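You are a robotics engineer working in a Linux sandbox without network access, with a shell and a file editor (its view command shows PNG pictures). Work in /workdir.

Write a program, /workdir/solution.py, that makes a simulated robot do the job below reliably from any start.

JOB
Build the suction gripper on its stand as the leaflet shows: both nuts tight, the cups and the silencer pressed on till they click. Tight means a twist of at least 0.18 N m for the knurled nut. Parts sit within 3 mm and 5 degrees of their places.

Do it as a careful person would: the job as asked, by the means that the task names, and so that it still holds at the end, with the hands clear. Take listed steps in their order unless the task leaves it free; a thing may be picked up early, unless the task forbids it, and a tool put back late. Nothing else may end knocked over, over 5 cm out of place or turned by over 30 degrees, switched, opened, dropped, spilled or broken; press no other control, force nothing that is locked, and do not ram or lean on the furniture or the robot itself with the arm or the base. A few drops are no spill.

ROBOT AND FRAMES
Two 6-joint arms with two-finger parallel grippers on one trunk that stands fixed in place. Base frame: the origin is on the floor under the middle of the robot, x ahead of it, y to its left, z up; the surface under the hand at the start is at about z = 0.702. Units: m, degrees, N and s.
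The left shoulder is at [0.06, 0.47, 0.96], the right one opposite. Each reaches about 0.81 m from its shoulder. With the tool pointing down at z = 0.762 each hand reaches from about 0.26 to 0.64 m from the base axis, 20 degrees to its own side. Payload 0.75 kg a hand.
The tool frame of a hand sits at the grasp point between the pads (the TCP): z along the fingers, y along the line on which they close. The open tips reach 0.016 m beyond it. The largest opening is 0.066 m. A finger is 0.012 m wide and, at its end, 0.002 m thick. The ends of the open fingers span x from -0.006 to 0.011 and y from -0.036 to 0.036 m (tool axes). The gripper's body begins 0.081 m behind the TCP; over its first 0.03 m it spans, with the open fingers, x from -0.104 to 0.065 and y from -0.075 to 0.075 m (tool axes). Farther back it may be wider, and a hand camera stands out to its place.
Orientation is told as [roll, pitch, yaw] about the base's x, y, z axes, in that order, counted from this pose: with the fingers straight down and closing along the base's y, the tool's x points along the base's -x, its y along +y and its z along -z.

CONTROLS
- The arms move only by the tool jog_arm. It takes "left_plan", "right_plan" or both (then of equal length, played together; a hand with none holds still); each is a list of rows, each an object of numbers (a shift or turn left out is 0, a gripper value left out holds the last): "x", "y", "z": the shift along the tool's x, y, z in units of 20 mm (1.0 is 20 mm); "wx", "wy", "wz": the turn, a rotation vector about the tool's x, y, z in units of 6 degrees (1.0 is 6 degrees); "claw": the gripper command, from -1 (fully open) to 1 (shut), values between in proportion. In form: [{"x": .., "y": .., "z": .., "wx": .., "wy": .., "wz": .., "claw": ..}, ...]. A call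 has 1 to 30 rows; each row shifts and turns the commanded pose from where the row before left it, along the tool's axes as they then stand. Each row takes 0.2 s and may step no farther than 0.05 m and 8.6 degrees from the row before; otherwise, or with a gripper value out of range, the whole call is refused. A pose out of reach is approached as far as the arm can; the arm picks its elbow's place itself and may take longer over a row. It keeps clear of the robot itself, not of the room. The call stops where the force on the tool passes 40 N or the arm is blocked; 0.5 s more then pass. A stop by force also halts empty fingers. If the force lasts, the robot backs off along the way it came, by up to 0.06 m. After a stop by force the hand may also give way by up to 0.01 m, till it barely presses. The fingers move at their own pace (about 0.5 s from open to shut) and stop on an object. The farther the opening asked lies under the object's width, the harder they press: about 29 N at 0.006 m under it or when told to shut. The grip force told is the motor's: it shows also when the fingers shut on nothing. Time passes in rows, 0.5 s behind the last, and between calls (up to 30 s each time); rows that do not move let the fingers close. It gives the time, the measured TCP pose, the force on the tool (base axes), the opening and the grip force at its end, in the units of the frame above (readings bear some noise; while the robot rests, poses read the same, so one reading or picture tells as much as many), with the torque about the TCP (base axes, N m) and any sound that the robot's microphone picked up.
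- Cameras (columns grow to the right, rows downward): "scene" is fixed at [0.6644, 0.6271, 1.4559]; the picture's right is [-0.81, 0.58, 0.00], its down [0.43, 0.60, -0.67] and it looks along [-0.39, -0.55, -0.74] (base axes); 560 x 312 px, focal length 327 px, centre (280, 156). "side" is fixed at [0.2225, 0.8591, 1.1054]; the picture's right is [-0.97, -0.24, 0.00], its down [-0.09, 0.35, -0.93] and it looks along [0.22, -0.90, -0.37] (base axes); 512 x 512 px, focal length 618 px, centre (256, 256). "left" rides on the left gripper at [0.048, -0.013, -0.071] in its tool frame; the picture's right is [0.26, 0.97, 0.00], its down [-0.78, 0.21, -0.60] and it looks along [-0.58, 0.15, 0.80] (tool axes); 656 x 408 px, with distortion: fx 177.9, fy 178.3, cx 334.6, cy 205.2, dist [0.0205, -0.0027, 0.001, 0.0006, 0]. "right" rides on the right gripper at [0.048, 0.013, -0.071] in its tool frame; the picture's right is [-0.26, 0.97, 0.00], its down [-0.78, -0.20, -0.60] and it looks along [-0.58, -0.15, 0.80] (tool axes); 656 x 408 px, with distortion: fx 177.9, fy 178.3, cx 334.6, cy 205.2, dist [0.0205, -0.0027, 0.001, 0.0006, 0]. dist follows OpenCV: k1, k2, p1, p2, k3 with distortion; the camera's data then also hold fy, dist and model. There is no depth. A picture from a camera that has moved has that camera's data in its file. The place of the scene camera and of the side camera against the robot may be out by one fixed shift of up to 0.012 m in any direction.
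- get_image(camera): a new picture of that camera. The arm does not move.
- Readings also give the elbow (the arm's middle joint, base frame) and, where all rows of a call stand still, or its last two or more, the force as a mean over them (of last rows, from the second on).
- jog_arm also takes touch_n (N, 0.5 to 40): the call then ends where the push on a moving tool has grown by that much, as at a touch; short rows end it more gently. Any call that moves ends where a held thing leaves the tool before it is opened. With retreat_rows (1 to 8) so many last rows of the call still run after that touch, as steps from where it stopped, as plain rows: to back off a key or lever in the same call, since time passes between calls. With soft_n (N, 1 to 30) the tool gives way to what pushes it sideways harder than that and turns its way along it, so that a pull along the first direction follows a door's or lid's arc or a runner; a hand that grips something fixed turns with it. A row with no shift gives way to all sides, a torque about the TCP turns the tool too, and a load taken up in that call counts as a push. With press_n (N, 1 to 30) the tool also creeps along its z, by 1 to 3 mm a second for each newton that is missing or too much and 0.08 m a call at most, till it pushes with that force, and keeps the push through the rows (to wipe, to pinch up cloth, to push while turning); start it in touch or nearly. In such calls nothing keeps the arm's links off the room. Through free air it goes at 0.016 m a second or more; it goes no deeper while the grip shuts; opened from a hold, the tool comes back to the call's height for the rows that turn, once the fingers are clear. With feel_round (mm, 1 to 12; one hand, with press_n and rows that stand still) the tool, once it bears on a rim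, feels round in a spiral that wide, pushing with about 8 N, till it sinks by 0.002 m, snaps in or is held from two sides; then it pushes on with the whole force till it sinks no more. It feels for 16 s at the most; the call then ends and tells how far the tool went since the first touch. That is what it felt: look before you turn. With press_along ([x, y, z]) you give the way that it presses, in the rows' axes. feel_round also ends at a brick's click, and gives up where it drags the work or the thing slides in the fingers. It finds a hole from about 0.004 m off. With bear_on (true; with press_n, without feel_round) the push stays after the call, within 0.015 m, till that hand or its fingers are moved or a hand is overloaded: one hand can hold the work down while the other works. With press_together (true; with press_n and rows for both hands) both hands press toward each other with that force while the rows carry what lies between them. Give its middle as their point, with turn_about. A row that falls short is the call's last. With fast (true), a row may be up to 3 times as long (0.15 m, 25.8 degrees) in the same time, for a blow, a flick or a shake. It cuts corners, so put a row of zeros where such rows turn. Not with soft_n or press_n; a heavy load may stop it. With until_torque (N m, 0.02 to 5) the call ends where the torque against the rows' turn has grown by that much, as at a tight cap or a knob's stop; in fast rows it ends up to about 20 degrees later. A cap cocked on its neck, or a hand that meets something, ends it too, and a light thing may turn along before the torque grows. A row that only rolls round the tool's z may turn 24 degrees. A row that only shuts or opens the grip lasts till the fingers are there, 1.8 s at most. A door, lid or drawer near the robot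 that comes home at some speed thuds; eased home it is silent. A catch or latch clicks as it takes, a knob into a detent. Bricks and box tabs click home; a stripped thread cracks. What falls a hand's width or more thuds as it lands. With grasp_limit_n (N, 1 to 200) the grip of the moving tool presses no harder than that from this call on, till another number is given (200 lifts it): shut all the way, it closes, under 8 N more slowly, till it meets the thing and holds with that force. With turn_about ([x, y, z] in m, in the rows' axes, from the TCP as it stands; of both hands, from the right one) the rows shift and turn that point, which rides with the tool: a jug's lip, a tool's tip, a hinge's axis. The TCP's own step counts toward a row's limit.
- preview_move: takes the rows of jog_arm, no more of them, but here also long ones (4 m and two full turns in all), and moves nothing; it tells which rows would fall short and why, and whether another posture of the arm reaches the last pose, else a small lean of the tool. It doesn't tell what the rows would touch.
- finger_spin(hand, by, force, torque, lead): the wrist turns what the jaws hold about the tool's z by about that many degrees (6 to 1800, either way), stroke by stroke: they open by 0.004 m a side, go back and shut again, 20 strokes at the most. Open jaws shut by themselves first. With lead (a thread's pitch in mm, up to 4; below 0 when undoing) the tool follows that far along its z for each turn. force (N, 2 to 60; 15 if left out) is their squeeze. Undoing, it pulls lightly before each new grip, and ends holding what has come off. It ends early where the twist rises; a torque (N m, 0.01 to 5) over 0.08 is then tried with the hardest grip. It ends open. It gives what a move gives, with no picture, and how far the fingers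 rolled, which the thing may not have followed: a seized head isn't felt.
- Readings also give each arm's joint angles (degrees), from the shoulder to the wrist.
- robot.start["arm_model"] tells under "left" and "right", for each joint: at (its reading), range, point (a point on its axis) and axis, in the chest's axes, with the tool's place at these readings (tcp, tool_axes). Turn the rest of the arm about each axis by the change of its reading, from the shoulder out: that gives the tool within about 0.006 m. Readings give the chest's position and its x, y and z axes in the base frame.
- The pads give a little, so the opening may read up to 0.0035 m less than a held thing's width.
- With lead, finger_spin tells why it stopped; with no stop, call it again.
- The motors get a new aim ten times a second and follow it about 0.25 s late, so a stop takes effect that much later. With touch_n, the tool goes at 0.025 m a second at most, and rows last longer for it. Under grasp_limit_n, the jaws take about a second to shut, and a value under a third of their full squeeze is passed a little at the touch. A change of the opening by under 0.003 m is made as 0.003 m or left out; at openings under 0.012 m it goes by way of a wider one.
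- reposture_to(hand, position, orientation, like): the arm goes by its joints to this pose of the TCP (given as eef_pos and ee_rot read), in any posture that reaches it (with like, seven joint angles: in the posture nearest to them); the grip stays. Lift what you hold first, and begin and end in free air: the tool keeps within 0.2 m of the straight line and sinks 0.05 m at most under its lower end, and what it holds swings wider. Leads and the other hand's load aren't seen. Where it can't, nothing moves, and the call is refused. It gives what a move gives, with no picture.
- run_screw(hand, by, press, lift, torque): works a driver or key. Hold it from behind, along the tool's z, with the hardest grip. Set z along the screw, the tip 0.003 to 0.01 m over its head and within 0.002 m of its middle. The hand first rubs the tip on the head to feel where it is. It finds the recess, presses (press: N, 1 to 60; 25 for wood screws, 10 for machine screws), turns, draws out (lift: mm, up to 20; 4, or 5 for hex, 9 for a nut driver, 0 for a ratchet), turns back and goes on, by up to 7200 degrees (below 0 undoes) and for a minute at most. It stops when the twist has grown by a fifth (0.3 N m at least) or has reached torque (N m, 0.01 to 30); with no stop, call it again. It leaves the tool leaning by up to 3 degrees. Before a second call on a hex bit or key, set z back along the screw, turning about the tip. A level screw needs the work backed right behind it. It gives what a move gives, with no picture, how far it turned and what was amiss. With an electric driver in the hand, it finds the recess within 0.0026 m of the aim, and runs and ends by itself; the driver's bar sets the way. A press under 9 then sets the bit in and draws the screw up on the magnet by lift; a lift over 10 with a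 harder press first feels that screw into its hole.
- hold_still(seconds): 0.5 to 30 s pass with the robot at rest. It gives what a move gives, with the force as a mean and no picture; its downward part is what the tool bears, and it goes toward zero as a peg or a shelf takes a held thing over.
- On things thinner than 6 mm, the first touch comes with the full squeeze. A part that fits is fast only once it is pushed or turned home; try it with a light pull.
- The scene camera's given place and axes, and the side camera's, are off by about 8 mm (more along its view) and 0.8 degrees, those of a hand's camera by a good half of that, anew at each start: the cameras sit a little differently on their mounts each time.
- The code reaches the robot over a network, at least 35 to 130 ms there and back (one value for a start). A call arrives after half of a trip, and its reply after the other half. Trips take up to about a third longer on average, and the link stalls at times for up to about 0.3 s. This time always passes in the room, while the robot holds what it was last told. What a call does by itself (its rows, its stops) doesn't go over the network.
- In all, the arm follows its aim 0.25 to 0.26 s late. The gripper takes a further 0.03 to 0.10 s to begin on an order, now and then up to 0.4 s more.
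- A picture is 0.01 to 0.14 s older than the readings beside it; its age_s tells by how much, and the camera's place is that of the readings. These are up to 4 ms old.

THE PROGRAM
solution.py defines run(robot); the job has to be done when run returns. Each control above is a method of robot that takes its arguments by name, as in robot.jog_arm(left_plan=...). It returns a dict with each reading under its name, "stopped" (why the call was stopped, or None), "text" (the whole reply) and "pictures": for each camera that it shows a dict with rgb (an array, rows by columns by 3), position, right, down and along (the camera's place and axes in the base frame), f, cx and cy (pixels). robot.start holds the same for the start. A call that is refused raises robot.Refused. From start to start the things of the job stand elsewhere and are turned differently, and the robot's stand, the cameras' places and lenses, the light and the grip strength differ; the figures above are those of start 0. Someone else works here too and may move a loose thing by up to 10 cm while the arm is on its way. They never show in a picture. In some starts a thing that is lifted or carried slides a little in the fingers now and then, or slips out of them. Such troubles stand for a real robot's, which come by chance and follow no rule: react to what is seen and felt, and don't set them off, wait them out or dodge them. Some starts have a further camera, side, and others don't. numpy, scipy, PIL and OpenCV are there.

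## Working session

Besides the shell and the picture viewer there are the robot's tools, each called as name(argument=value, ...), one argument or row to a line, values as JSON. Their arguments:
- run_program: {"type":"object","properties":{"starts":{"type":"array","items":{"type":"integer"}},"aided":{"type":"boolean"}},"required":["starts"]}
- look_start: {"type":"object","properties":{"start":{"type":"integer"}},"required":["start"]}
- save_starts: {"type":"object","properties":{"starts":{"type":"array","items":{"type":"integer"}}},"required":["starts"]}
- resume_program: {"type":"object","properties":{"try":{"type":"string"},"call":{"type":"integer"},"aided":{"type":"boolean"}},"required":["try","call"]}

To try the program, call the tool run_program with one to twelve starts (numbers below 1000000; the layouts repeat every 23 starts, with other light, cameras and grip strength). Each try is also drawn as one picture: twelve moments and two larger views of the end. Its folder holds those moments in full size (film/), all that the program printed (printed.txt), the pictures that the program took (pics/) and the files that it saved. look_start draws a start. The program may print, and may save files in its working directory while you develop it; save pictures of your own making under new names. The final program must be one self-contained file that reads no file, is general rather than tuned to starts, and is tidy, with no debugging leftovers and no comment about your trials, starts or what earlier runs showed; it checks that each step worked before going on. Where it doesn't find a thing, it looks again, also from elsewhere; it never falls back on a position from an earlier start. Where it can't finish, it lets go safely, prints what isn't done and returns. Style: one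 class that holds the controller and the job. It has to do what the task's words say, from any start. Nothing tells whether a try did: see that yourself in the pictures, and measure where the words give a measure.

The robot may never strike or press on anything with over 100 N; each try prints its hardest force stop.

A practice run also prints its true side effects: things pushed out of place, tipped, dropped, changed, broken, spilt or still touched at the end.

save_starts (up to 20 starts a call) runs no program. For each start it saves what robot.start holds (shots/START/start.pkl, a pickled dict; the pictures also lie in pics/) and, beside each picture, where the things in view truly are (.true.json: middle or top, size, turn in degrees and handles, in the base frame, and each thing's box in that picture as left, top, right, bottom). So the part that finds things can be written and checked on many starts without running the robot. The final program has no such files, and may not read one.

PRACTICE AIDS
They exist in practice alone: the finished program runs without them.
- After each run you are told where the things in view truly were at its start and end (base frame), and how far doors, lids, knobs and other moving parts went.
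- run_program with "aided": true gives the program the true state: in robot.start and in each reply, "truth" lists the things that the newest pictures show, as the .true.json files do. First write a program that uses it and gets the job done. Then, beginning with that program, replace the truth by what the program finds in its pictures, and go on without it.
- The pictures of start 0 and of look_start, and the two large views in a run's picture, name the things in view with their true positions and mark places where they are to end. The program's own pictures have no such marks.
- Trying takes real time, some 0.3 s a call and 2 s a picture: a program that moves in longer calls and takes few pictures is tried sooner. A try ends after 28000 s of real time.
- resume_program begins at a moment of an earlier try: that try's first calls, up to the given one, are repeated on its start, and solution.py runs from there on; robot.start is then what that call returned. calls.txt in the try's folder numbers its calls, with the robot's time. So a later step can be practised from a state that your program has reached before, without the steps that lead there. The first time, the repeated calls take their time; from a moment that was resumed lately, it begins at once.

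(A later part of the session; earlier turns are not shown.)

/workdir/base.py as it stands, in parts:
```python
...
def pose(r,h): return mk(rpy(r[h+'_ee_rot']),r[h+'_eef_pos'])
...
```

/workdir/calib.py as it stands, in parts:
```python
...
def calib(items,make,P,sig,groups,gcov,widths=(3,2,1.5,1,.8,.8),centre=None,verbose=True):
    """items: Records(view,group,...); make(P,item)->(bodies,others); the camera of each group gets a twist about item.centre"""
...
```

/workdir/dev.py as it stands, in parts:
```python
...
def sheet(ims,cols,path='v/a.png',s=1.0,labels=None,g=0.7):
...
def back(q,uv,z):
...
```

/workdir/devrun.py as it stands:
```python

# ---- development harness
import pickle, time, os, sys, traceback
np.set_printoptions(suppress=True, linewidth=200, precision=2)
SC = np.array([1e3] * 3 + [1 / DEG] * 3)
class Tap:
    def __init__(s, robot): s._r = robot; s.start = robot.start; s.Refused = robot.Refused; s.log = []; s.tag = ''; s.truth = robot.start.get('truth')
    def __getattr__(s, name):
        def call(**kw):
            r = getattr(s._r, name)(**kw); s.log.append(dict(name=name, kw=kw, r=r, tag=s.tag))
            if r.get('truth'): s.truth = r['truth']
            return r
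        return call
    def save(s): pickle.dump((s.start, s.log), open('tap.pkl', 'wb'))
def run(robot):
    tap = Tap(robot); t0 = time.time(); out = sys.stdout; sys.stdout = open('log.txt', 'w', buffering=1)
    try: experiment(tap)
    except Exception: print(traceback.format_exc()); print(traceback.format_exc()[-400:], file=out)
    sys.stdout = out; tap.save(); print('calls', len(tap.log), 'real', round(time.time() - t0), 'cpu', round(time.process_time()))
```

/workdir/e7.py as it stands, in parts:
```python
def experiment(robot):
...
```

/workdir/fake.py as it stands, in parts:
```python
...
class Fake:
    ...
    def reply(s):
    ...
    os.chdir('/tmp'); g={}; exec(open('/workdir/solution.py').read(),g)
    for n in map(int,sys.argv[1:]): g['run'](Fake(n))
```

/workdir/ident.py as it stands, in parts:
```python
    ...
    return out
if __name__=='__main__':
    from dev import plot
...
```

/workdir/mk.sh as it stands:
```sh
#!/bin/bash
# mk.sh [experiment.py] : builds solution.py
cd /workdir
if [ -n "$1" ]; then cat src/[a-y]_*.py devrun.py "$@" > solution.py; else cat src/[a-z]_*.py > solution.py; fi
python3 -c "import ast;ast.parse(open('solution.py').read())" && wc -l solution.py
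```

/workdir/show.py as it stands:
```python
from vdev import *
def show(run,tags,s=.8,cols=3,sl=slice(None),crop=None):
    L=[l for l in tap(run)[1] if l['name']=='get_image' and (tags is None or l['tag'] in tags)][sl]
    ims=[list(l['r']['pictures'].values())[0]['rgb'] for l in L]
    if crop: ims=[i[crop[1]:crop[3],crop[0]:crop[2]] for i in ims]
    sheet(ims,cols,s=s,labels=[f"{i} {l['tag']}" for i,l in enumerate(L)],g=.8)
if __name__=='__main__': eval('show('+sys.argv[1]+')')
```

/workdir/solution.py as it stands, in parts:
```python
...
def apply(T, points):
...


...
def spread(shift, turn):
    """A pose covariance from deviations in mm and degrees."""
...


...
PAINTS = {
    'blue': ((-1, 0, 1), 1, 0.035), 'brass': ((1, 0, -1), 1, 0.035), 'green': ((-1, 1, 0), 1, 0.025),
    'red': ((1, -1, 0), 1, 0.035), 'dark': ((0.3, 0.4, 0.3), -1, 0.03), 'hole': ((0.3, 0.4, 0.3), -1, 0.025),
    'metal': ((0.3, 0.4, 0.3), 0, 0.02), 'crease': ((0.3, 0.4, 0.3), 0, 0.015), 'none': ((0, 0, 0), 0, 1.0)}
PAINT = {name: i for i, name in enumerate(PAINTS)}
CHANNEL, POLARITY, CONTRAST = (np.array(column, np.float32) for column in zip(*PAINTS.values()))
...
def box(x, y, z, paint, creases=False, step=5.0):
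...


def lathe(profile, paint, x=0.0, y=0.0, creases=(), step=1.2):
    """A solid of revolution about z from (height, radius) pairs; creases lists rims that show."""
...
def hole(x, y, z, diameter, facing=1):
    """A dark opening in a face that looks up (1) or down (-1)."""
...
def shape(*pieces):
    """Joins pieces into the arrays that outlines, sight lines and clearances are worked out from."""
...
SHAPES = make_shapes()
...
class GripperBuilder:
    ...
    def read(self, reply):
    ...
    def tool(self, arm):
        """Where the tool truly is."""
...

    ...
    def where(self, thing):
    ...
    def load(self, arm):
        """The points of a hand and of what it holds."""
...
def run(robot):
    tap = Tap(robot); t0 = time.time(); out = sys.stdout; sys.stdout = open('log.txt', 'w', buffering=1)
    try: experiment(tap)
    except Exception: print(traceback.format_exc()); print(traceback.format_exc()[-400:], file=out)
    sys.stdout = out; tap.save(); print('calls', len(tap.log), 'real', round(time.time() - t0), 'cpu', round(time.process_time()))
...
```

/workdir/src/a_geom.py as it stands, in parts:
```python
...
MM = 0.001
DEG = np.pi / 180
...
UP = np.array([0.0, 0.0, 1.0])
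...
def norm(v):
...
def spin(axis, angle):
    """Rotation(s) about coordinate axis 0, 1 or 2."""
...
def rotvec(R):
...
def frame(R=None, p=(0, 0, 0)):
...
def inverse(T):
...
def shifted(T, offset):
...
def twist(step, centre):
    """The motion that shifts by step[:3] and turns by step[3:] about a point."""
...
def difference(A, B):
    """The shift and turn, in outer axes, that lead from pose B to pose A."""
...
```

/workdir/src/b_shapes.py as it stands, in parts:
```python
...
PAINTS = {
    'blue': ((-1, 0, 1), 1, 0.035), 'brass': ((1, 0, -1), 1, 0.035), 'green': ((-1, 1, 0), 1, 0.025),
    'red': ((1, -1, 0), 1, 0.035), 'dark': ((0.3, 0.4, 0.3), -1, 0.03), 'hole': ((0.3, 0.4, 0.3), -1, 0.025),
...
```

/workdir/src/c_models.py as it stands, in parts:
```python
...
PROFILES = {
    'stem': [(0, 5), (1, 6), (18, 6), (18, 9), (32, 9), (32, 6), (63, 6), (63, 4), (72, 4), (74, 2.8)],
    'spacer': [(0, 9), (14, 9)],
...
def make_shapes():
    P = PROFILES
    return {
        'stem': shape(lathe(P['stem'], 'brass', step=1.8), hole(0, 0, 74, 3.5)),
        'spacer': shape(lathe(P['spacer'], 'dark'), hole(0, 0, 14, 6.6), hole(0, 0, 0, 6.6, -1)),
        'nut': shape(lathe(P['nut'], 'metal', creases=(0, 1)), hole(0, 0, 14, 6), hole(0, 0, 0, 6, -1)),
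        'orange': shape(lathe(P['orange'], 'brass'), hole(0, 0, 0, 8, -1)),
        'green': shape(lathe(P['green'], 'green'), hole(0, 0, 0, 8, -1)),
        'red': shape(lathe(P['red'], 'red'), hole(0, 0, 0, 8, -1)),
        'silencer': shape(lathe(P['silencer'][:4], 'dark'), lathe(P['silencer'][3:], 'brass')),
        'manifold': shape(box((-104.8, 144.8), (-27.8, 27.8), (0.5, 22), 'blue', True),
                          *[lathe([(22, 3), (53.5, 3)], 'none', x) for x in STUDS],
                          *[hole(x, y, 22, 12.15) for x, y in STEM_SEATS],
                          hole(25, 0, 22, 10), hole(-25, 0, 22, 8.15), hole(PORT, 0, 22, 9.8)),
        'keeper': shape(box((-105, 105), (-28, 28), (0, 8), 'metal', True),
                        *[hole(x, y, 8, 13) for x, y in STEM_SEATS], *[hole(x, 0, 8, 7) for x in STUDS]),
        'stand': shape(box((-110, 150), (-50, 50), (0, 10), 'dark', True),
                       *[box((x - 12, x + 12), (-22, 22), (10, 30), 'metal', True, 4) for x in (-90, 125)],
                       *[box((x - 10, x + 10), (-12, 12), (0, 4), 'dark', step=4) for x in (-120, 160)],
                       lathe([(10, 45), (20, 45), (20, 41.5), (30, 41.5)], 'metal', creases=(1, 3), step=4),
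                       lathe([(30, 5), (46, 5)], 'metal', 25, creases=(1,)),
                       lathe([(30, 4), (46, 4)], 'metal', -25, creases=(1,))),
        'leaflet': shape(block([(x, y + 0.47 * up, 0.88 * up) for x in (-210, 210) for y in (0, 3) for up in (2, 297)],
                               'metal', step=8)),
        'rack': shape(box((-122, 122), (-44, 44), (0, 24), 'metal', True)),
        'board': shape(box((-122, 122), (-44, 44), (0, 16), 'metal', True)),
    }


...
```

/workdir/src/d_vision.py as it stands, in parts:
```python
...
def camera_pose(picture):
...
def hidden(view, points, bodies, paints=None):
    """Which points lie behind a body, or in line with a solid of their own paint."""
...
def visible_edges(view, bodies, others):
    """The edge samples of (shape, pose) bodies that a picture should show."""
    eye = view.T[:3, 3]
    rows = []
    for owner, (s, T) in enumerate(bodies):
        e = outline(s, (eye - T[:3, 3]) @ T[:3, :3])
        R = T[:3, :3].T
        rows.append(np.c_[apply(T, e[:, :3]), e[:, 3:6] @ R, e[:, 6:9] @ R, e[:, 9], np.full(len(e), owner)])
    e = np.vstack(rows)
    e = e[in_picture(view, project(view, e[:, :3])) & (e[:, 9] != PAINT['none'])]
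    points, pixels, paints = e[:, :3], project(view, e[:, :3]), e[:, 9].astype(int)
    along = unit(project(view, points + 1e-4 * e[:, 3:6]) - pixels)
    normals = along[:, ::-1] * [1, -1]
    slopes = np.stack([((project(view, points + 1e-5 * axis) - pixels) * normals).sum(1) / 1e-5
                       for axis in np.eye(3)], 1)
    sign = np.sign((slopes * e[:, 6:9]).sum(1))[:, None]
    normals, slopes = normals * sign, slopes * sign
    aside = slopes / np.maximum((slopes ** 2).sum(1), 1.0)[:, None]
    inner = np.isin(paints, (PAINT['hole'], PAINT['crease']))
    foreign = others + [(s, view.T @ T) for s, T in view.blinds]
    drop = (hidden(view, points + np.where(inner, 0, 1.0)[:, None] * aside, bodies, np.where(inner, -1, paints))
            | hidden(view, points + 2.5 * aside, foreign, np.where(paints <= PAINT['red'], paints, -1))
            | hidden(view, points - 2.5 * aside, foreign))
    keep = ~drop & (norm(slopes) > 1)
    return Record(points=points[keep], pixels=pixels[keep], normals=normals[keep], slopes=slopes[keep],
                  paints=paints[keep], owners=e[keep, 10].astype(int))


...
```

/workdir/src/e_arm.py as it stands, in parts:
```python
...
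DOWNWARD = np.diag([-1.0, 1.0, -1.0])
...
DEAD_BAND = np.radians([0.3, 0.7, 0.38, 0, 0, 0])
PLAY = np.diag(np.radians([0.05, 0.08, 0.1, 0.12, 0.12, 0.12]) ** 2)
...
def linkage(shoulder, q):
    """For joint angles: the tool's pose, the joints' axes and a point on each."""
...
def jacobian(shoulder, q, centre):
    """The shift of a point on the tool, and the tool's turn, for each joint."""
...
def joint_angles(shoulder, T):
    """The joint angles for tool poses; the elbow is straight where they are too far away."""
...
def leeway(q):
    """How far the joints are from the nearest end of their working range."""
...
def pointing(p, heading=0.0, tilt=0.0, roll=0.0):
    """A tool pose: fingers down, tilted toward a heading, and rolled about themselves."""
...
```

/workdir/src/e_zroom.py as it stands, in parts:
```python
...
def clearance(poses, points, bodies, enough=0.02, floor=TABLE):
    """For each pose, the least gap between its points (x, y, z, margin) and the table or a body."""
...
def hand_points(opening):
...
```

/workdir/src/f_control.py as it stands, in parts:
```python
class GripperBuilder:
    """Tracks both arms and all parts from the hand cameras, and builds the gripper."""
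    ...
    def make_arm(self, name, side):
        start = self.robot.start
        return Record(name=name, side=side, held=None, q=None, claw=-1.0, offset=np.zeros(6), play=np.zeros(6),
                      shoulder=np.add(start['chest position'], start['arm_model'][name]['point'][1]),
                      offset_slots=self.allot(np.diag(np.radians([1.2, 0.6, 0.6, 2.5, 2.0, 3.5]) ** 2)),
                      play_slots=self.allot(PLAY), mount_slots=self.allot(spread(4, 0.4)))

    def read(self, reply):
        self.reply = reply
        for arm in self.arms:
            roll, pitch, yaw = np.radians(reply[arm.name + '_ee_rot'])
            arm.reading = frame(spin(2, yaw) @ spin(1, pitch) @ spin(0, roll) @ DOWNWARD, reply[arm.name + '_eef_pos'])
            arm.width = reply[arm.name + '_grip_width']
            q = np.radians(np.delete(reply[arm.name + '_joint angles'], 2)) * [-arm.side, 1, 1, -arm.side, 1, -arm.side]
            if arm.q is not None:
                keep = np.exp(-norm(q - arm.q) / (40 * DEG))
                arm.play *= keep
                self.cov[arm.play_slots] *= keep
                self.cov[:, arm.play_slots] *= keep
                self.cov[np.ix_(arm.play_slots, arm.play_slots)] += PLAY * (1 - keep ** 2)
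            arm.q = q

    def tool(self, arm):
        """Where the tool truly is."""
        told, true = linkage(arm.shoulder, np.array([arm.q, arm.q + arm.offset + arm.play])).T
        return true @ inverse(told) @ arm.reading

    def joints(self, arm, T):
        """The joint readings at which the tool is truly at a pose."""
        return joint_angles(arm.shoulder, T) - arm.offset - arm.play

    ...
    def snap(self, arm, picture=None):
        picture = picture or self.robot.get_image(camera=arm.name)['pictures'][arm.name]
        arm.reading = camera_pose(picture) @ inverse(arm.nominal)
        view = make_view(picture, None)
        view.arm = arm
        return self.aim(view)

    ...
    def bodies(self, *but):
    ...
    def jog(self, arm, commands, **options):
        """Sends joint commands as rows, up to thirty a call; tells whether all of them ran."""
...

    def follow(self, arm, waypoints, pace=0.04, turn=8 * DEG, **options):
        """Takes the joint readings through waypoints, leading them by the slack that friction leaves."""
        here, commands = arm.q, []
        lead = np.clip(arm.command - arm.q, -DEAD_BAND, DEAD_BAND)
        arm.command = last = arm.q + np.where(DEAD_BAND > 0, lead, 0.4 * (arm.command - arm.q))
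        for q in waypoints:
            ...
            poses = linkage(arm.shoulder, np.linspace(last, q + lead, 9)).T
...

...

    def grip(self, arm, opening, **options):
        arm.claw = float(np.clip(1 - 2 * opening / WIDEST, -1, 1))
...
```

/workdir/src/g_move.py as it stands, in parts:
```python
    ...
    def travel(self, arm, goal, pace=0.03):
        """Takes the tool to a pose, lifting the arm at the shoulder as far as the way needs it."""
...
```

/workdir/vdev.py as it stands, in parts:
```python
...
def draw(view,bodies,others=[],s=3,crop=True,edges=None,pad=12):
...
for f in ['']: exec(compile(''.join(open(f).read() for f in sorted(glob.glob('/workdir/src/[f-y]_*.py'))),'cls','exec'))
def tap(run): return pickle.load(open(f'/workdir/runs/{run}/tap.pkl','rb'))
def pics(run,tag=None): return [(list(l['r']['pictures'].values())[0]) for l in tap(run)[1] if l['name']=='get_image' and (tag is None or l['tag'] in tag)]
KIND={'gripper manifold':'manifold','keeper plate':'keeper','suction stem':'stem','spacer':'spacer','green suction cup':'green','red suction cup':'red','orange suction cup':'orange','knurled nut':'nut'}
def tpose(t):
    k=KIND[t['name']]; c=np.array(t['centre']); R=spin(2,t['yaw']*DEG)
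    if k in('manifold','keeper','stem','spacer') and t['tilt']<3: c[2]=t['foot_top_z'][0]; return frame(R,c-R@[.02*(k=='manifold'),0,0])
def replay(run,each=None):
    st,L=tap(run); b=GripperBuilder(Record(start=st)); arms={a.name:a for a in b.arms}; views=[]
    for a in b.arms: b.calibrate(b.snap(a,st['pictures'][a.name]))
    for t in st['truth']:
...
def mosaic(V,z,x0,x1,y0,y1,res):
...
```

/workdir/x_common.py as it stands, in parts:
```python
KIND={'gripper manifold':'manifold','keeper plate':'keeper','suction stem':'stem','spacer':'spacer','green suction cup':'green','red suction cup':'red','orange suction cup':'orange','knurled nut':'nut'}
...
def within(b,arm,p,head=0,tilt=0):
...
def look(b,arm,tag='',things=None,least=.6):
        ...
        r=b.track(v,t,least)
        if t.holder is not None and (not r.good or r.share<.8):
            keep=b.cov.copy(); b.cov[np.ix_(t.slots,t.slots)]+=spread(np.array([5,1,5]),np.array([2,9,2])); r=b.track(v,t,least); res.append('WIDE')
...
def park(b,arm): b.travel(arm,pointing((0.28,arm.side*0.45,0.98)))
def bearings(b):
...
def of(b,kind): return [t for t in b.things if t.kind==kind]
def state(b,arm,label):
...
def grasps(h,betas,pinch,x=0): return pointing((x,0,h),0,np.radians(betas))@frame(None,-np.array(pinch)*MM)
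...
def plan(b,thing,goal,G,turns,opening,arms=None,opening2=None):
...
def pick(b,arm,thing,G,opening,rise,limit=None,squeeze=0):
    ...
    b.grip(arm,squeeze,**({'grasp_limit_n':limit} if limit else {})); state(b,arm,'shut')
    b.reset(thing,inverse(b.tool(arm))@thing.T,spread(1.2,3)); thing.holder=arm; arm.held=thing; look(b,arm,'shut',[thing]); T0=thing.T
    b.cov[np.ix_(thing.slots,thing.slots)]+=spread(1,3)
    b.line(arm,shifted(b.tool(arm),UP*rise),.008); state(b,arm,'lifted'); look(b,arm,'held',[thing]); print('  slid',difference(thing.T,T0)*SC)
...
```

```bash
cd /workdir && cat > rerun.py <<'E'
# replays a logged try offline with the code it ran; collects what track() saw
from vdev import *
import io,contextlib
def load_tap(run):
    d=f'/workdir/runs/{run}'; f=open(d+'/tap.pkl','rb'); first=pickle.load(f)
    if isinstance(first,tuple): return first
    L=[]
    try:
        while True: L.append(pickle.load(f))
    except EOFError: pass
    return first,L
class Done(BaseException): pass
class Replay:
    class Refused(Exception): pass
    def __init__(s,run,upto=None): s.run=run; s.start,s.L=load_tap(run); s.i=0; s.tag=''; s.upto=upto or len(s.L); s.truth=s.start.get('truth')
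    def __getattr__(s,name):
        def call(**kw):
            if s.i>=s.upto: raise Done()
            l=s.L[s.i]; s.i+=1; assert l['name']==name,(s.i,l['name'],name); r=dict(l['r']); s.last=l
            if name=='get_image':
                c=kw['camera']; p=dict(r['pictures'][c]); r['pictures']={c:p}
                if 'rgb' not in p: p['rgb']=cv2.imread(f"/workdir/runs/{s.run}/pics/{l['n']:03d}_{c}.png")[:,:,::-1].copy()
            return r
        return call
def rerun(run,upto=None,patch=None,entry='experiment',quiet=True):
    g={'__name__':'x'}; exec(open(f'/workdir/runs/{run}/solution.py').read(),g); C=g['GripperBuilder']; rob=Replay(run,upto); seen=[]; box=Record(b=None,g=g,robot=rob)
    track=C.track; init=C.__init__
    def tr(b,view,thing,*a,**k):
        r=track(b,view,thing,*a,**k)
        seen.append(Record(n=rob.i,tag=rob.last['tag'] if rob.i else '',view=Record(**vars(view)),kind=thing.kind,T=b.where(thing),held=thing.holder is not None,res=r,id=[t is thing for t in b.things].index(True),others=[(t.kind,b.where(t)) for t in b.things if t is not thing and not t.lost],tool=b.tool(view.arm),width=view.arm.width)); return r
    def ini(b,*a,**k): box.b=b; init(b,*a,**k)
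    C.track=tr; C.__init__=ini
    if patch: patch(g)
    with contextlib.redirect_stdout(io.StringIO()) if quiet else contextlib.nullcontext():
        try: g[entry](rob)
        except Done: pass
    box.seen=seen; return box
E
cat > t15.py <<'E'
from rerun import *
from calib import *
import functools
S=[s for s in rerun('009_start9').seen if s.kind=='stem' and s.res.good and s.tag in('pre2','held','over','hover')]
S=list({s.n:s for s in S}.values())
PAINTS['brass']=((.6,0,-1),1,.035); CHANNEL[PAINT['brass']]=(.6,0,-1)
import vdev
def cached(f):
    g=functools.lru_cache(100)(lambda t:f(Record(**dict(t)))); return lambda P:g(tuple(P.items()))
mk=cached(lambda p:shape(lathe([(p.z0,p.r0),(p.z0+1.5,p.r1),(p.z1,p.r1),(p.z1,p.r2),(32,p.r2),(32,p.r3),(p.z3,p.r3),(p.z3,p.r4),(p.z4,p.r4),(p.z5,p.r5)],'brass',step=1.2),hole(0,0,p.z5,p.d)))
P=dict(z0=0,r0=5,r1=6,z1=18,r2=9,r3=6,z3=63,r4=4,z4=72,z5=74,r5=2.8,d=3.5)
items=[Record(view=s.view,T0=s.view.T.copy(),centre=apply(s.T,(0,0,.04)),group=k,s=s) for k,s in enumerate(S)]
make=lambda P,it:([(mk(P),it.s.T)],[(SHAPES[k],T) for k,T in it.s.others])
g=np.zeros((len(items),6)); calib(items,make,P,dict(z0=2,r0=1,r1=1,z1=2,r2=1,r3=.01,z3=3,r4=1,z4=2,z5=2,r5=1,d=1),g,spread(1.5,3),widths=(2,2,1.5,1,.8,.8))
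print([(i.s.n,round(i.e.found.mean(),2)) for i in items])
sheet([draw(i.view,None,s=400,edges=i.e) for i in items[::3][:10]],5,g=1)
E
python3 t15.py
```

```text
2 share 0.792 rms 0.369 {'z0': -1.23, 'r0': 4.97, 'r1': 6.15, 'z1': 17.64, 'r2': 9.06, 'r3': 5.98, 'z3': 63.73, 'r4': 3.96, 'z4': 72.43, 'z5': 74.72, 'r5': 2.69, 'd': 3.63}
2 share 0.812 rms 0.352 {'z0': -1.69, 'r0': 5.29, 'r1': 6.23, 'z1': 17.49, 'r2': 9.09, 'r3': 5.98, 'z3': 64.1, 'r4': 3.95, 'z4': 72.79, 'z5': 75.23, 'r5': 2.63, 'd': 3.68}
1.5 share 0.822 rms 0.357 {'z0': -1.98, 'r0': 5.07, 'r1': 6.21, 'z1': 17.48, 'r2': 9.1, 'r3': 5.99, 'z3': 64.2, 'r4': 3.95, 'z4': 72.85, 'z5': 75.35, 'r5': 2.61, 'd': 3.62}
1 share 0.821 rms 0.344 {'z0': -2.04, 'r0': 5.0, 'r1': 6.17, 'z1': 17.52, 'r2': 9.09, 'r3': 5.99, 'z3': 64.23, 'r4': 3.95, 'z4': 72.94, 'z5': 75.36, 'r5': 2.64, 'd': 3.53}
0.8 share 0.823 rms 0.324 {'z0': -1.95, 'r0': 4.94, 'r1': 6.14, 'z1': 17.57, 'r2': 9.08, 'r3': 5.99, 'z3': 64.22, 'r4': 3.95, 'z4': 73.01, 'z5': 75.32, 'r5': 2.68, 'd': 3.47}
0.8 share 0.824 rms 0.317 {'z0': -1.91, 'r0': 4.93, 'r1': 6.12, 'z1': 17.56, 'r2': 9.08, 'r3': 5.99, 'z3': 64.24, 'r4': 3.96, 'z4': 73.05, 'z5': 75.33, 'r5': 2.69, 'd': 3.45}
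sd {'z0': 0.23, 'r0': 0.15, 'r1': 0.03, 'z1': 0.1, 'r2': 0.02, 'r3': 0.01, 'z3': 0.14, 'r4': 0.03, 'z4': 0.18, 'z5': 0.15, 'r5': 0.04, 'd': 0.03}
[(64, np.float64(0.95)), (69, np.float64(0.6)), (71, np.float64(0.69)), (73, np.float64(0.7)), (75, np.float64(0.71)), (77, np.float64(0.82)), (88, np.float64(0.83)), (94, np.float64(0.92)), (96, np.float64(0.87)), (98, np.float64(0.89)), (100, np.float64(0.89)), (102, np.float64(0.87)), (104, np.float64(0.81)), (115, np.float64(0.96)), (120, np.float64(0.6)), (122, np.float64(0.72)), (124, np.float64(0.6)), (126, np.float64(0.65)), (128, np.float64(0.72)), (130, np.float64(0.67)), (141, np.float64(0.77)), (148, np.float64(0.88)), (150, np.float64(0.84)), (152, np.float64(0.85)), (154, np.float64(0.92)), (156, np.float64(0.88)), (167, np.float64(1.0)), (175, np.float64(0.87)), (177, np.float64(0.87)), (179, np.float64(0.91)), (181, np.float64(0.85)), (183, np.float64(0.92)), (185, np.float64(0.87)), (196, np.float64(0.95)), (203, np.float64(0.8)), (205, np.float64(0.73)), (207, np.float64(0.86)), (209, np.float64(0.8)), (211, np.float64(0.79)), (213, np.float64(0.91))]
```

View /workdir/v/a.png

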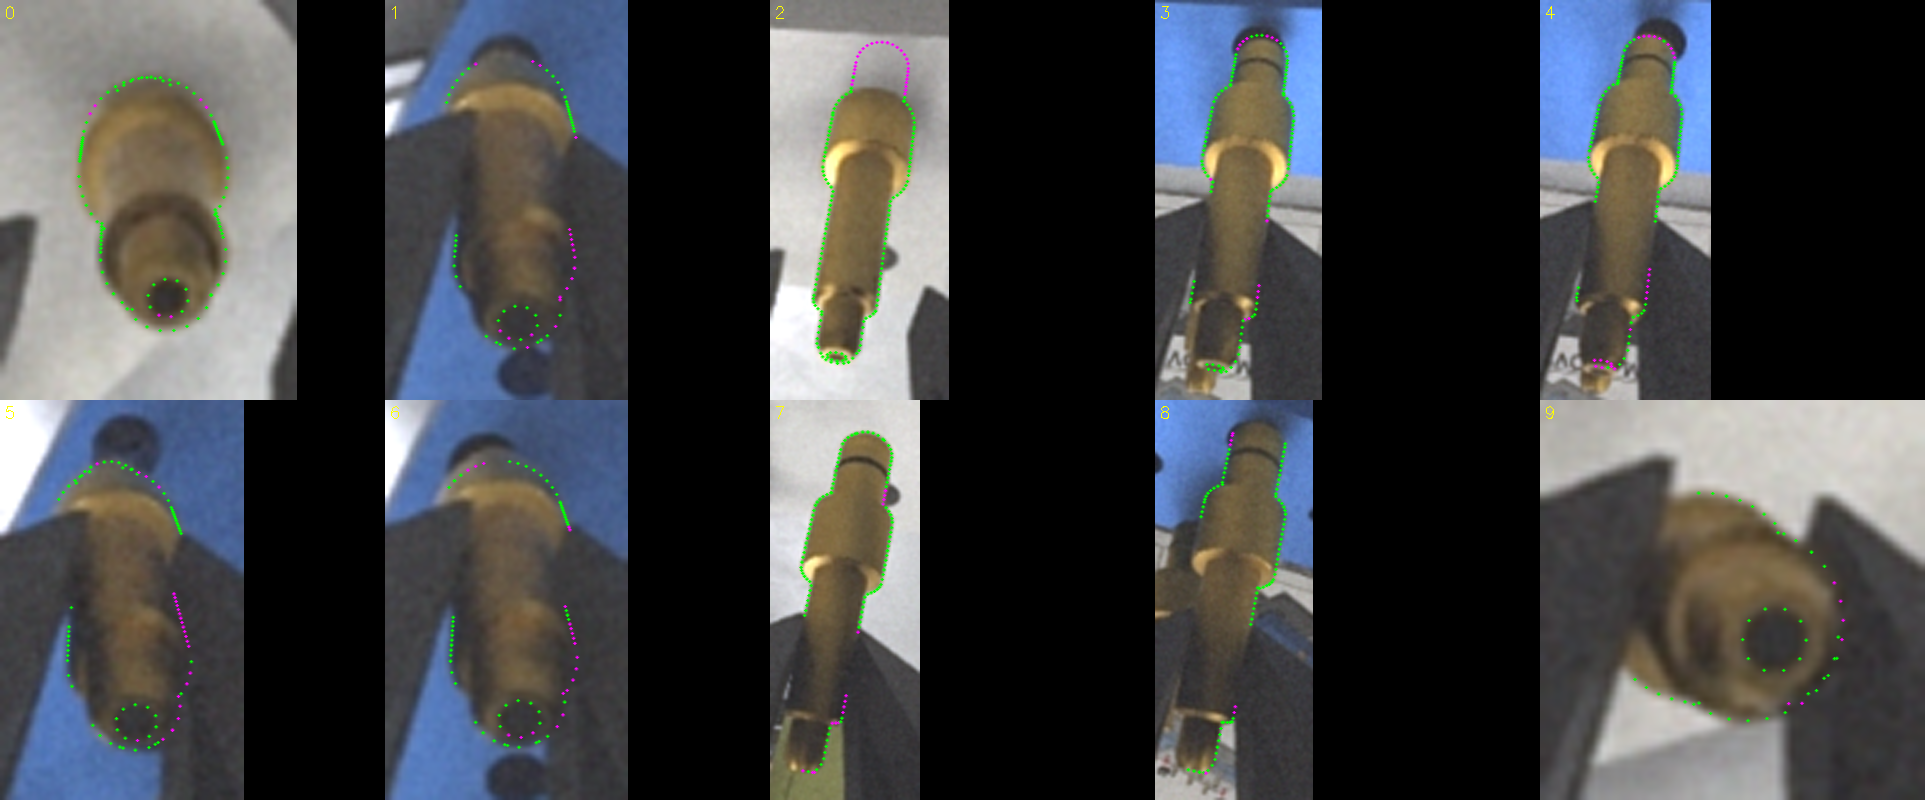

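```bash
cd /workdir && python3 - <<'E'
import re
def sub(f,a,b,n=1):
    s=open(f).read(); assert s.count(a)>=1,(f,a); open(f,'w').write(s.replace(a,b))
sub('src/b_shapes.py',"'brass': ((1, 0, -1), 1, 0.035)","'brass': ((0.6, 0, -1), 1, 0.035)")
sub('src/c_models.py',"[(0, 5), (1, 6), (18, 6), (18, 9), (32, 9), (32, 6), (63, 6), (63, 4), (72, 4), (74, 2.8)]","[(0, 4.9), (1.5, 6), (18, 6), (18, 9), (32, 9), (32, 6), (63.3, 6), (63.3, 4), (72, 4), (74, 2.7)]")
sub('src/c_models.py',"lathe(P['stem'], 'brass', step=1.8)","lathe(P['stem'], 'brass', creases=(4,), step=1.5)")
sub('src/d_vision.py',"""    foreign = others + [(s, view.T @ T) for s, T in view.blinds]
""","""    blinds = [(s, view.T @ T) for s, T in view.blinds]
    foreign = others + blinds
""")
sub('src/d_vision.py',"""            | hidden(view, points - 2.5 * aside, foreign))
""","""            | hidden(view, points - 2.5 * aside, foreign))
    dull = np.flatnonzero(~drop & np.isin(paints, (PAINT['brass'], PAINT['dark'])))
    drop[dull] = hidden(view, 2 * (points + 1.5 * aside)[dull] - eye, blinds)
""")
sub('src/e_arm.py',"PLAY =","STIFFNESS = np.array([90.0, 265.0, 227.0, 30.0, 65.0, 10.0])\nPLAY =")
s=open('src/f_control.py').read()
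a=s.index('    def read(self, reply):'); b=s.index('    def joints(self')
s=s[:a]+'''    def read(self, reply):
        self.reply = reply
        for arm in self.arms:
            roll, pitch, yaw = np.radians(reply[arm.name + '_ee_rot'])
            R = spin(2, yaw) @ spin(1, pitch) @ spin(0, roll) @ DOWNWARD
            arm.width = reply[arm.name + '_grip_width']
            self.note(arm, frame(R, reply[arm.name + '_eef_pos']))

    def note(self, arm, reading):
        """Takes in a reading of a tool's pose; the farther the arm went, the less its play is known."""
        q = joint_angles(arm.shoulder, reading)
        keep = 1.0 if arm.q is None else np.exp(-norm(q - arm.q) / (40 * DEG))
        arm.q, arm.reading, arm.play = q, reading, arm.play * keep
        self.cov[arm.play_slots] *= keep
        self.cov[:, arm.play_slots] *= keep
        self.cov[np.ix_(arm.play_slots, arm.play_slots)] += PLAY * (1 - keep ** 2)

    def tool(self, arm):
        """Where the tool truly is."""
        return linkage(arm.shoulder, arm.q + arm.offset + arm.play).T

'''+s[b:]
s=s.replace("arm.reading = camera_pose(picture) @ inverse(arm.nominal)","self.note(arm, camera_pose(picture) @ inverse(arm.nominal))")
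s=s.replace("claw=-1.0, offset=np.zeros(6), play=np.zeros(6),","claw=-1.0,\n                      offset=np.zeros(6), play=np.zeros(6), sag=np.zeros(6),")
a=s.index('    def follow(self'); b=s.index('    def grip(self')
s=s[:a]+'''    def slack(self, arm):
        """How far each joint's command leads it within its friction."""
        return np.clip(arm.command - arm.q - arm.sag, -DEAD_BAND, DEAD_BAND)

    def commands(self, arm, waypoints, pace, turn=8 * DEG):
        """The rows of joint commands that take the readings through waypoints, and the slack they end with."""
        here, last, slack, rows = arm.q, arm.command, self.slack(arm), []
        for q in waypoints:
            slack += (np.sign(q - here) * DEAD_BAND - slack) * np.clip(np.abs(q - here) / (0.08 * DEG) - 0.3, 0, 1)
            poses = linkage(arm.shoulder, np.linspace(last, q + arm.sag + slack, 9)).T
            steps = np.array([difference(B, A) for A, B in zip(poses, poses[1:])])
            count = int(8 * max(norm(steps[:, :3]).max() / pace, norm(steps[:, 3:]).max() / turn)) + 1
            rows += list(np.linspace(last, q + arm.sag + slack, count + 1)[1:])
            here, last = q, rows[-1]
        return rows, slack

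    def follow(self, arm, waypoints, pace=0.04, free=True):
        """Takes the joint readings through waypoints; in free air, learns how far the joints sag."""
        rows, slack = self.commands(arm, waypoints, pace)
        done = self.jog(arm, rows)
        if done and free:
            trust = np.where(DEAD_BAND > 0, np.abs(slack) > 0.9 * DEAD_BAND, 0.4)
            arm.sag = np.clip(arm.sag + trust * (arm.command - arm.q - slack - arm.sag), -2.5 * DEG, 2.5 * DEG)
        return done

    def line(self, arm, goal, pace=0.02, free=True):
        """Moves the tool straight to a pose."""
        start = self.tool(arm)
        step = difference(goal, start)
        count = int(max(norm(step[:3]) / min(pace, 0.02), norm(step[3:]) / (7 * DEG))) + 1
        poses = np.array([twist(step * k / count, start[:3, 3]) @ start for k in range(1, count + 1)])
        return self.follow(arm, self.joints(arm, poses), pace * 2, free)

    def correction(self, arm, goal, point):
        """The joint readings that best bring a point of the tool to a near pose, without turning stiff joints back."""
        motion = goal @ inverse(self.tool(arm))
        weights = 1 / np.array([0.3 * MM, 0.3 * MM, 0.8 * MM, 0.7 * DEG, 0.7 * DEG, 0.5 * DEG])
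        miss = weights * np.r_[apply(motion, point) - point, rotvec(motion[:3, :3])]
        J = weights[:, None] * jacobian(arm.shoulder, arm.q + arm.offset, point)
        leaning, options = self.slack(arm)[:3] / DEAD_BAND[:3], []
        for used in product((0, 1), repeat=3):
            step = np.linalg.lstsq(J * (*used, 1, 1, 1), miss, rcond=1e-6)[0]
            options.append((norm(J @ step - miss) ** 2 + (3.5 - 3 * np.sign(step[:3]) * leaning) @ used, step))
        return arm.q + min(options, key=lambda option: option[0])[1]

    def push(self, arm, q, point, forces):
        """Goes to joint readings, and there pushes with a point of the tool with one force after the other."""
        rows = self.commands(arm, [q], 0.008)[0]
        J = jacobian(arm.shoulder, q + arm.offset, point)[:3]
        return self.jog(arm, rows + list(rows[-1] + np.array(forces) @ J / STIFFNESS))

'''+s[b:]
open('src/f_control.py','w').write(s)
open('devrun.py','w').write('''

# ---- development harness
import pickle, time, os, sys, traceback
np.set_printoptions(suppress=True, linewidth=200, precision=2)
SC = np.array([1e3] * 3 + [1 / DEG] * 3)
class Tap:
    def __init__(s, robot):
        s._r = robot; s.start = robot.start; s.Refused = robot.Refused; s.n = 0; s.tag = ''; s.truth = robot.start.get('truth')
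        s.f = open('tap.pkl', 'wb'); pickle.dump(s.start, s.f)
    def __getattr__(s, name):
        def call(**kw):
            r = getattr(s._r, name)(**kw); s.n += 1
            light = dict(r, pictures={c: {k: v for k, v in p.items() if k != 'rgb'} for c, p in r.get('pictures', {}).items()})
            pickle.dump(dict(name=name, kw=kw, r=light, tag=s.tag, n=s.n), s.f); s.f.flush()
            if r.get('truth'): s.truth = r['truth']
            return r
        return call
def run(robot):
    tap = Tap(robot); t0 = time.time(); out = sys.stdout; sys.stdout = open('log.txt', 'w', buffering=1)
    try: experiment(tap)
    except Exception: print(traceback.format_exc()); print(traceback.format_exc()[-400:], file=out)
    sys.stdout = out; print('calls', tap.n, 'real', round(time.time() - t0), 'cpu', round(time.process_time()))
''')
E
python3 - <<'E'
import sys; sys.path.insert(0,'/workdir')
from vdev import *
D=pickle.load(open('/tmp/D2.pkl','rb'))
ims=[]
for s in (1,5,9,10):
    m=mosaic(D[s].V[2:],.712,.18,.68,-.55,.55,.00125).copy()
    for y in np.arange(-.5,.51,.1):
        for x in np.arange(.2,.7,.1): cv2.circle(m,(int((.55-y)/.00125),int((.68-x)/.00125)),2,(255,255,0),-1)
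    ims.append(m)
sheet(ims,2,labels=[1,5,9,10],g=.9)
E
```

```text
(no output)
```

View /workdir/v/a.png

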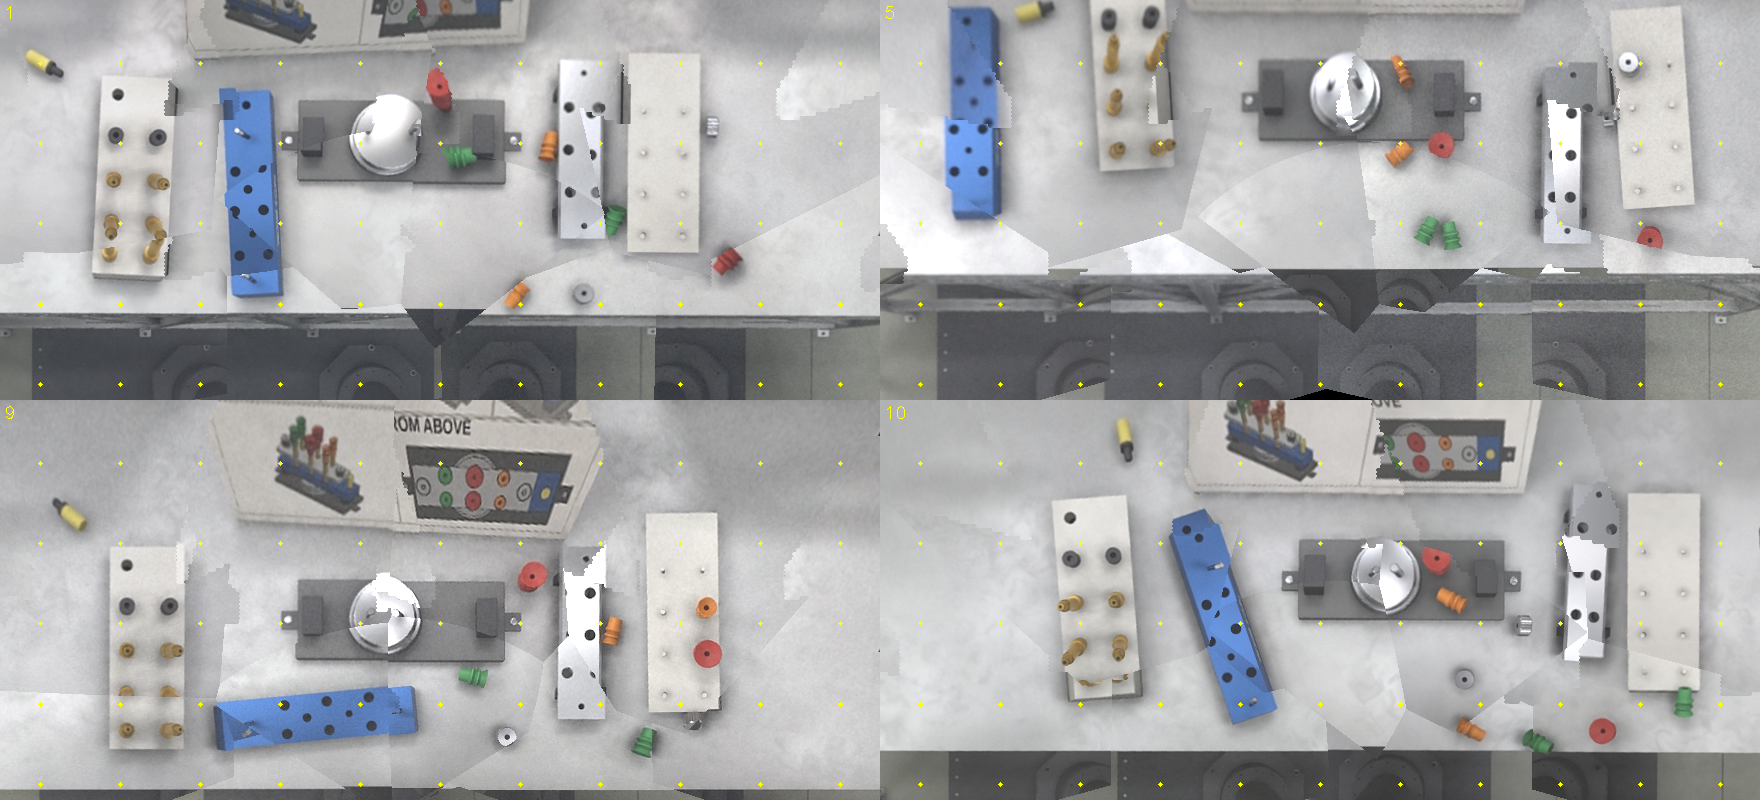

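```bash
cd /workdir
python3 - <<'E'
s=open('/workdir/vdev.py').read()
s=s.replace("def tap(run): return pickle.load(open(f'/workdir/runs/{run}/tap.pkl','rb'))","""def tap(run):
    f=open(f'/workdir/runs/{run}/tap.pkl','rb'); first=pickle.load(f); L=[]
    if isinstance(first,tuple): return first
    try:
        while True: L.append(pickle.load(f))
    except EOFError: return first,L
def rgb(run,l):
    c=l['kw']['camera']; p=l['r']['pictures'][c]
    return p['rgb'] if 'rgb' in p else cv2.imread(f"/workdir/runs/{run}/pics/{l['n']:03d}_{c}.png")[:,:,::-1].copy()""")
open('/workdir/vdev.py','w').write(s)
s=open('/workdir/show.py').read()
s=s.replace("list(l['r']['pictures'].values())[0]['rgb']","rgb(run,l)").replace("""f"{i} {l['tag']}" ""","""f"{l.get('n',i)} {l['tag']}" """)
open('/workdir/show.py','w').write(s)
s=open('/workdir/fake.py').read()
s=s.replace("for n in map(int,sys.argv[1:]): g['run'](Fake(n))","for n in map(int,sys.argv[1:]): os.makedirs(f'/tmp/x_start{n}',exist_ok=True); os.chdir(f'/tmp/x_start{n}'); g['run'](Fake(n%23))")
open('/workdir/fake.py','w').write(s)
E
cat > e8.py <<'E'
TURNS=np.arange(24)*15*DEG
def tip(b,t): return b.where(t)[:3,3]
def err(b,t,goal): return difference(goal(),b.where(t))*SC
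def steer(b,arm,t,goal,off):
    b.follow(arm,[b.correction(arm,shifted(goal(),off)@inverse(t.T),tip(b,t))],.008)
def attempt(b,arm,t,goal,refs,entry,off,circle):
    t0=b.reply['time_s']; off=np.r_[off,0]*MM
    b.line(arm,shifted(goal(),off+UP*(entry+.009))@inverse(t.T),.008); look(b,arm,'h9',[t,*refs]); print('   e9',err(b,t,goal)+np.r_[off*1e3,0,0,0])
    steer(b,arm,t,goal,off+UP*(entry+.004)); look(b,arm,'h4',[t,*refs]); print('   e4',err(b,t,goal)+np.r_[off*1e3,0,0,0])
    for k in range(3):
        steer(b,arm,t,goal,off+UP*(entry+.002-k*.0003)); e=err(b,t,goal)+np.r_[off*1e3,0,0,0]; print('   e2',e)
        if norm(e[:2])<.5: break
    q=b.correction(arm,shifted(goal(),off+UP*(entry-.001))@inverse(t.T),tip(b,t))
    F=[(0,0,-1.5),(0,0,-3)]+[(circle*np.cos(a),circle*np.sin(a),-3) for a in np.arange(8 if circle else 0)*np.pi/4]+[(0,0,-3)]*2
    b.push(arm,q,tip(b,t),F); e=err(b,t,goal); state(b,arm,'landed'); look(b,arm,'land',[t,*refs])
    print('ATTEMPT off',off[:2]*1e3,'circle',circle,'sunk %.1f'%(entry*1e3+e[2]),'err',e,err(b,t,goal),'%.1fs'%(b.reply['time_s']-t0))
    b.line(arm,shifted(b.tool(arm),UP*.02),.008,False)
def closeups(b,pts):
    for p,name in pts:
        p=np.array(p); arm=b.arms[int(p[1]<.1)]; other=b.arms[arm is b.arms[0]]
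        if abs(b.tool(other)[1,3])<.4: park(b,other)
        n=0
        for heads,tilt in(((0,.5,-.5),0),((1.5,1.2,1.8,.8),25),((-1.5,-1.2,-1.8,-.8),25),((0,.5,-.5),40)):
            for h in heads:
                T=pointing(p,h,tilt*DEG)@frame(None,(0,0,-.05))
                if leeway(b.joints(arm,T))>.03 and clearance(T[None],hand_points(.066),b.bodies())[0]>.008:
                    b.travel(arm,T); look(b,arm,name); break
def experiment(robot):
    n=int(os.getcwd().split('start')[1].split('_')[0]); b=GripperBuilder(robot); stand=bearings(b); L,R=b.arms
    m=of(b,'manifold')[0]
    if n in(9,10):
        pts=[(t['centre'],KIND[t['name']]) for t in robot.start['truth'] if 'cup' in t['name']]
        k=of(b,'keeper')[0]; pts+=[(apply(k.T,(x,y,0)),'feet') for x,y in((.07,.03),(-.07,-.03))][:2*(n==10)]
        pts+={9:[((.26,-.083,.709),'nut'),((.535,.462,.711),'silencer')],10:[((.332,-.181,.709),'nut'),((.398,-.255,.715),'nut'),((.628,.245,.711),'silencer')]}[n]
        return closeups(b,pts)
    b.travel(L,within(b,L,m.T[:3,3]+(0,0,.18))); look(b,L,'man',[m])
    stems=of(b,'stem'); b.travel(L,within(b,L,stems[2].T[:3,3]+(0,-.05,.19))); look(b,L,'stems',stems+of(b,'spacer'))
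    if n in(1,32,4):
        t=stems[0]; G=grasps(.052,np.array({1:[30,40,20],32:[10,20,0],4:[20,30]}[n]),(3,0,8)); P=lambda:m.T@frame(None,(0,.017,.004)); entry=.018
    else:
        t=of(b,'spacer')[0]; G=grasps(.008,np.array([20,10,30,0,40]),(3,0,12)); P=lambda:m.T@frame(None,(-.09,0,.022)); entry=.0315
    arm,k,G,turn=plan(b,t,P(),G,TURNS,.03,[L]); goal=lambda:P()@frame(spin(2,turn))
    pick(b,arm,t,G,.03,.04)
    b.travel(arm,shifted(goal(),UP*(entry+.025))@inverse(t.T),.02); look(b,arm,'over',[t,m])
    for r,circle in((0,0),(0,0),(0,0),(1,0),(1,0),(1,0),(1.7,0),(1.7,0),(1.7,3),(1.7,3),(2.5,3),(2.5,3),(2.5,5),(2.5,5)):
        a=np.random.uniform(0,7); attempt(b,arm,t,goal,[m],entry,r*np.array([np.cos(a),np.sin(a)]),circle)
E
sed -i 's/b.reset(thing,inverse(b.tool(arm))@thing.T,spread(1.2,3))/thing.T=inverse(b.tool(arm))@thing.T; b.reset(thing,shifted(thing.T,(0,-apply(thing.T,apply(G,(.003,0,.008))*(thing.kind=="manifold",0,1))[1],0)),spread(.5,2))/; s/+=spread(1,3)/+=spread(.3,2)/; s/or r.share<.8)/or r.share<.7)/' x_common.py
./mk.sh x_common.py e8.py && python3 fake.py 9 1 2 4 32 25 && tail -5 /tmp/x_start1/log.txt | cut -c1-200; grep plan /tmp/x_start*/log.txt
```

```text
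1039 solution.py
calls 96 real 2 cpu 3
calls 159 real 4 cpu 7
calls 163 real 3 cpu 10
calls 159 real 4 cpu 14
calls 156 real 4 cpu 18
calls 163 real 3 cpu 20
   e4 [  0.02  -0.02 -22.    -0.02  -0.05   0.01]
   e2 [  0.    -0.   -20.    -0.03  -0.06   0.01]
  landed: z 780.8 F [0 0 0] M [0 0 0] w 0.0 gf 0.0 stop None {}
  look left land WIDE | stem 0.42/30 BAD [ 1.9 -0.8 -7.2  5.7 -6.6 -0.4] | manifold 0.11/33 BAD [-8.  -4.6 -3.6  3.4  0.2 -0.3]
ATTEMPT off [2.41 0.68] circle 5 sunk 3.7 err [ -0.64  -2.44 -14.26  -0.37  -0.33   0.19] [ -0.64  -2.44 -14.26  -0.37  -0.33   0.19] 0.0s
/tmp/x_start1/log.txt: plan stem 0.7890394296283332 left 2
/tmp/x_start2/log.txt: plan spacer 1.1671276279699891 left 3
/tmp/x_start25/log.txt: plan spacer 1.1671276279699891 left 3
/tmp/x_start32/log.txt: plan stem 0.6997040781920871 left 2
/tmp/x_start4/log.txt: plan stem 0.7893351093583256 left 0
```

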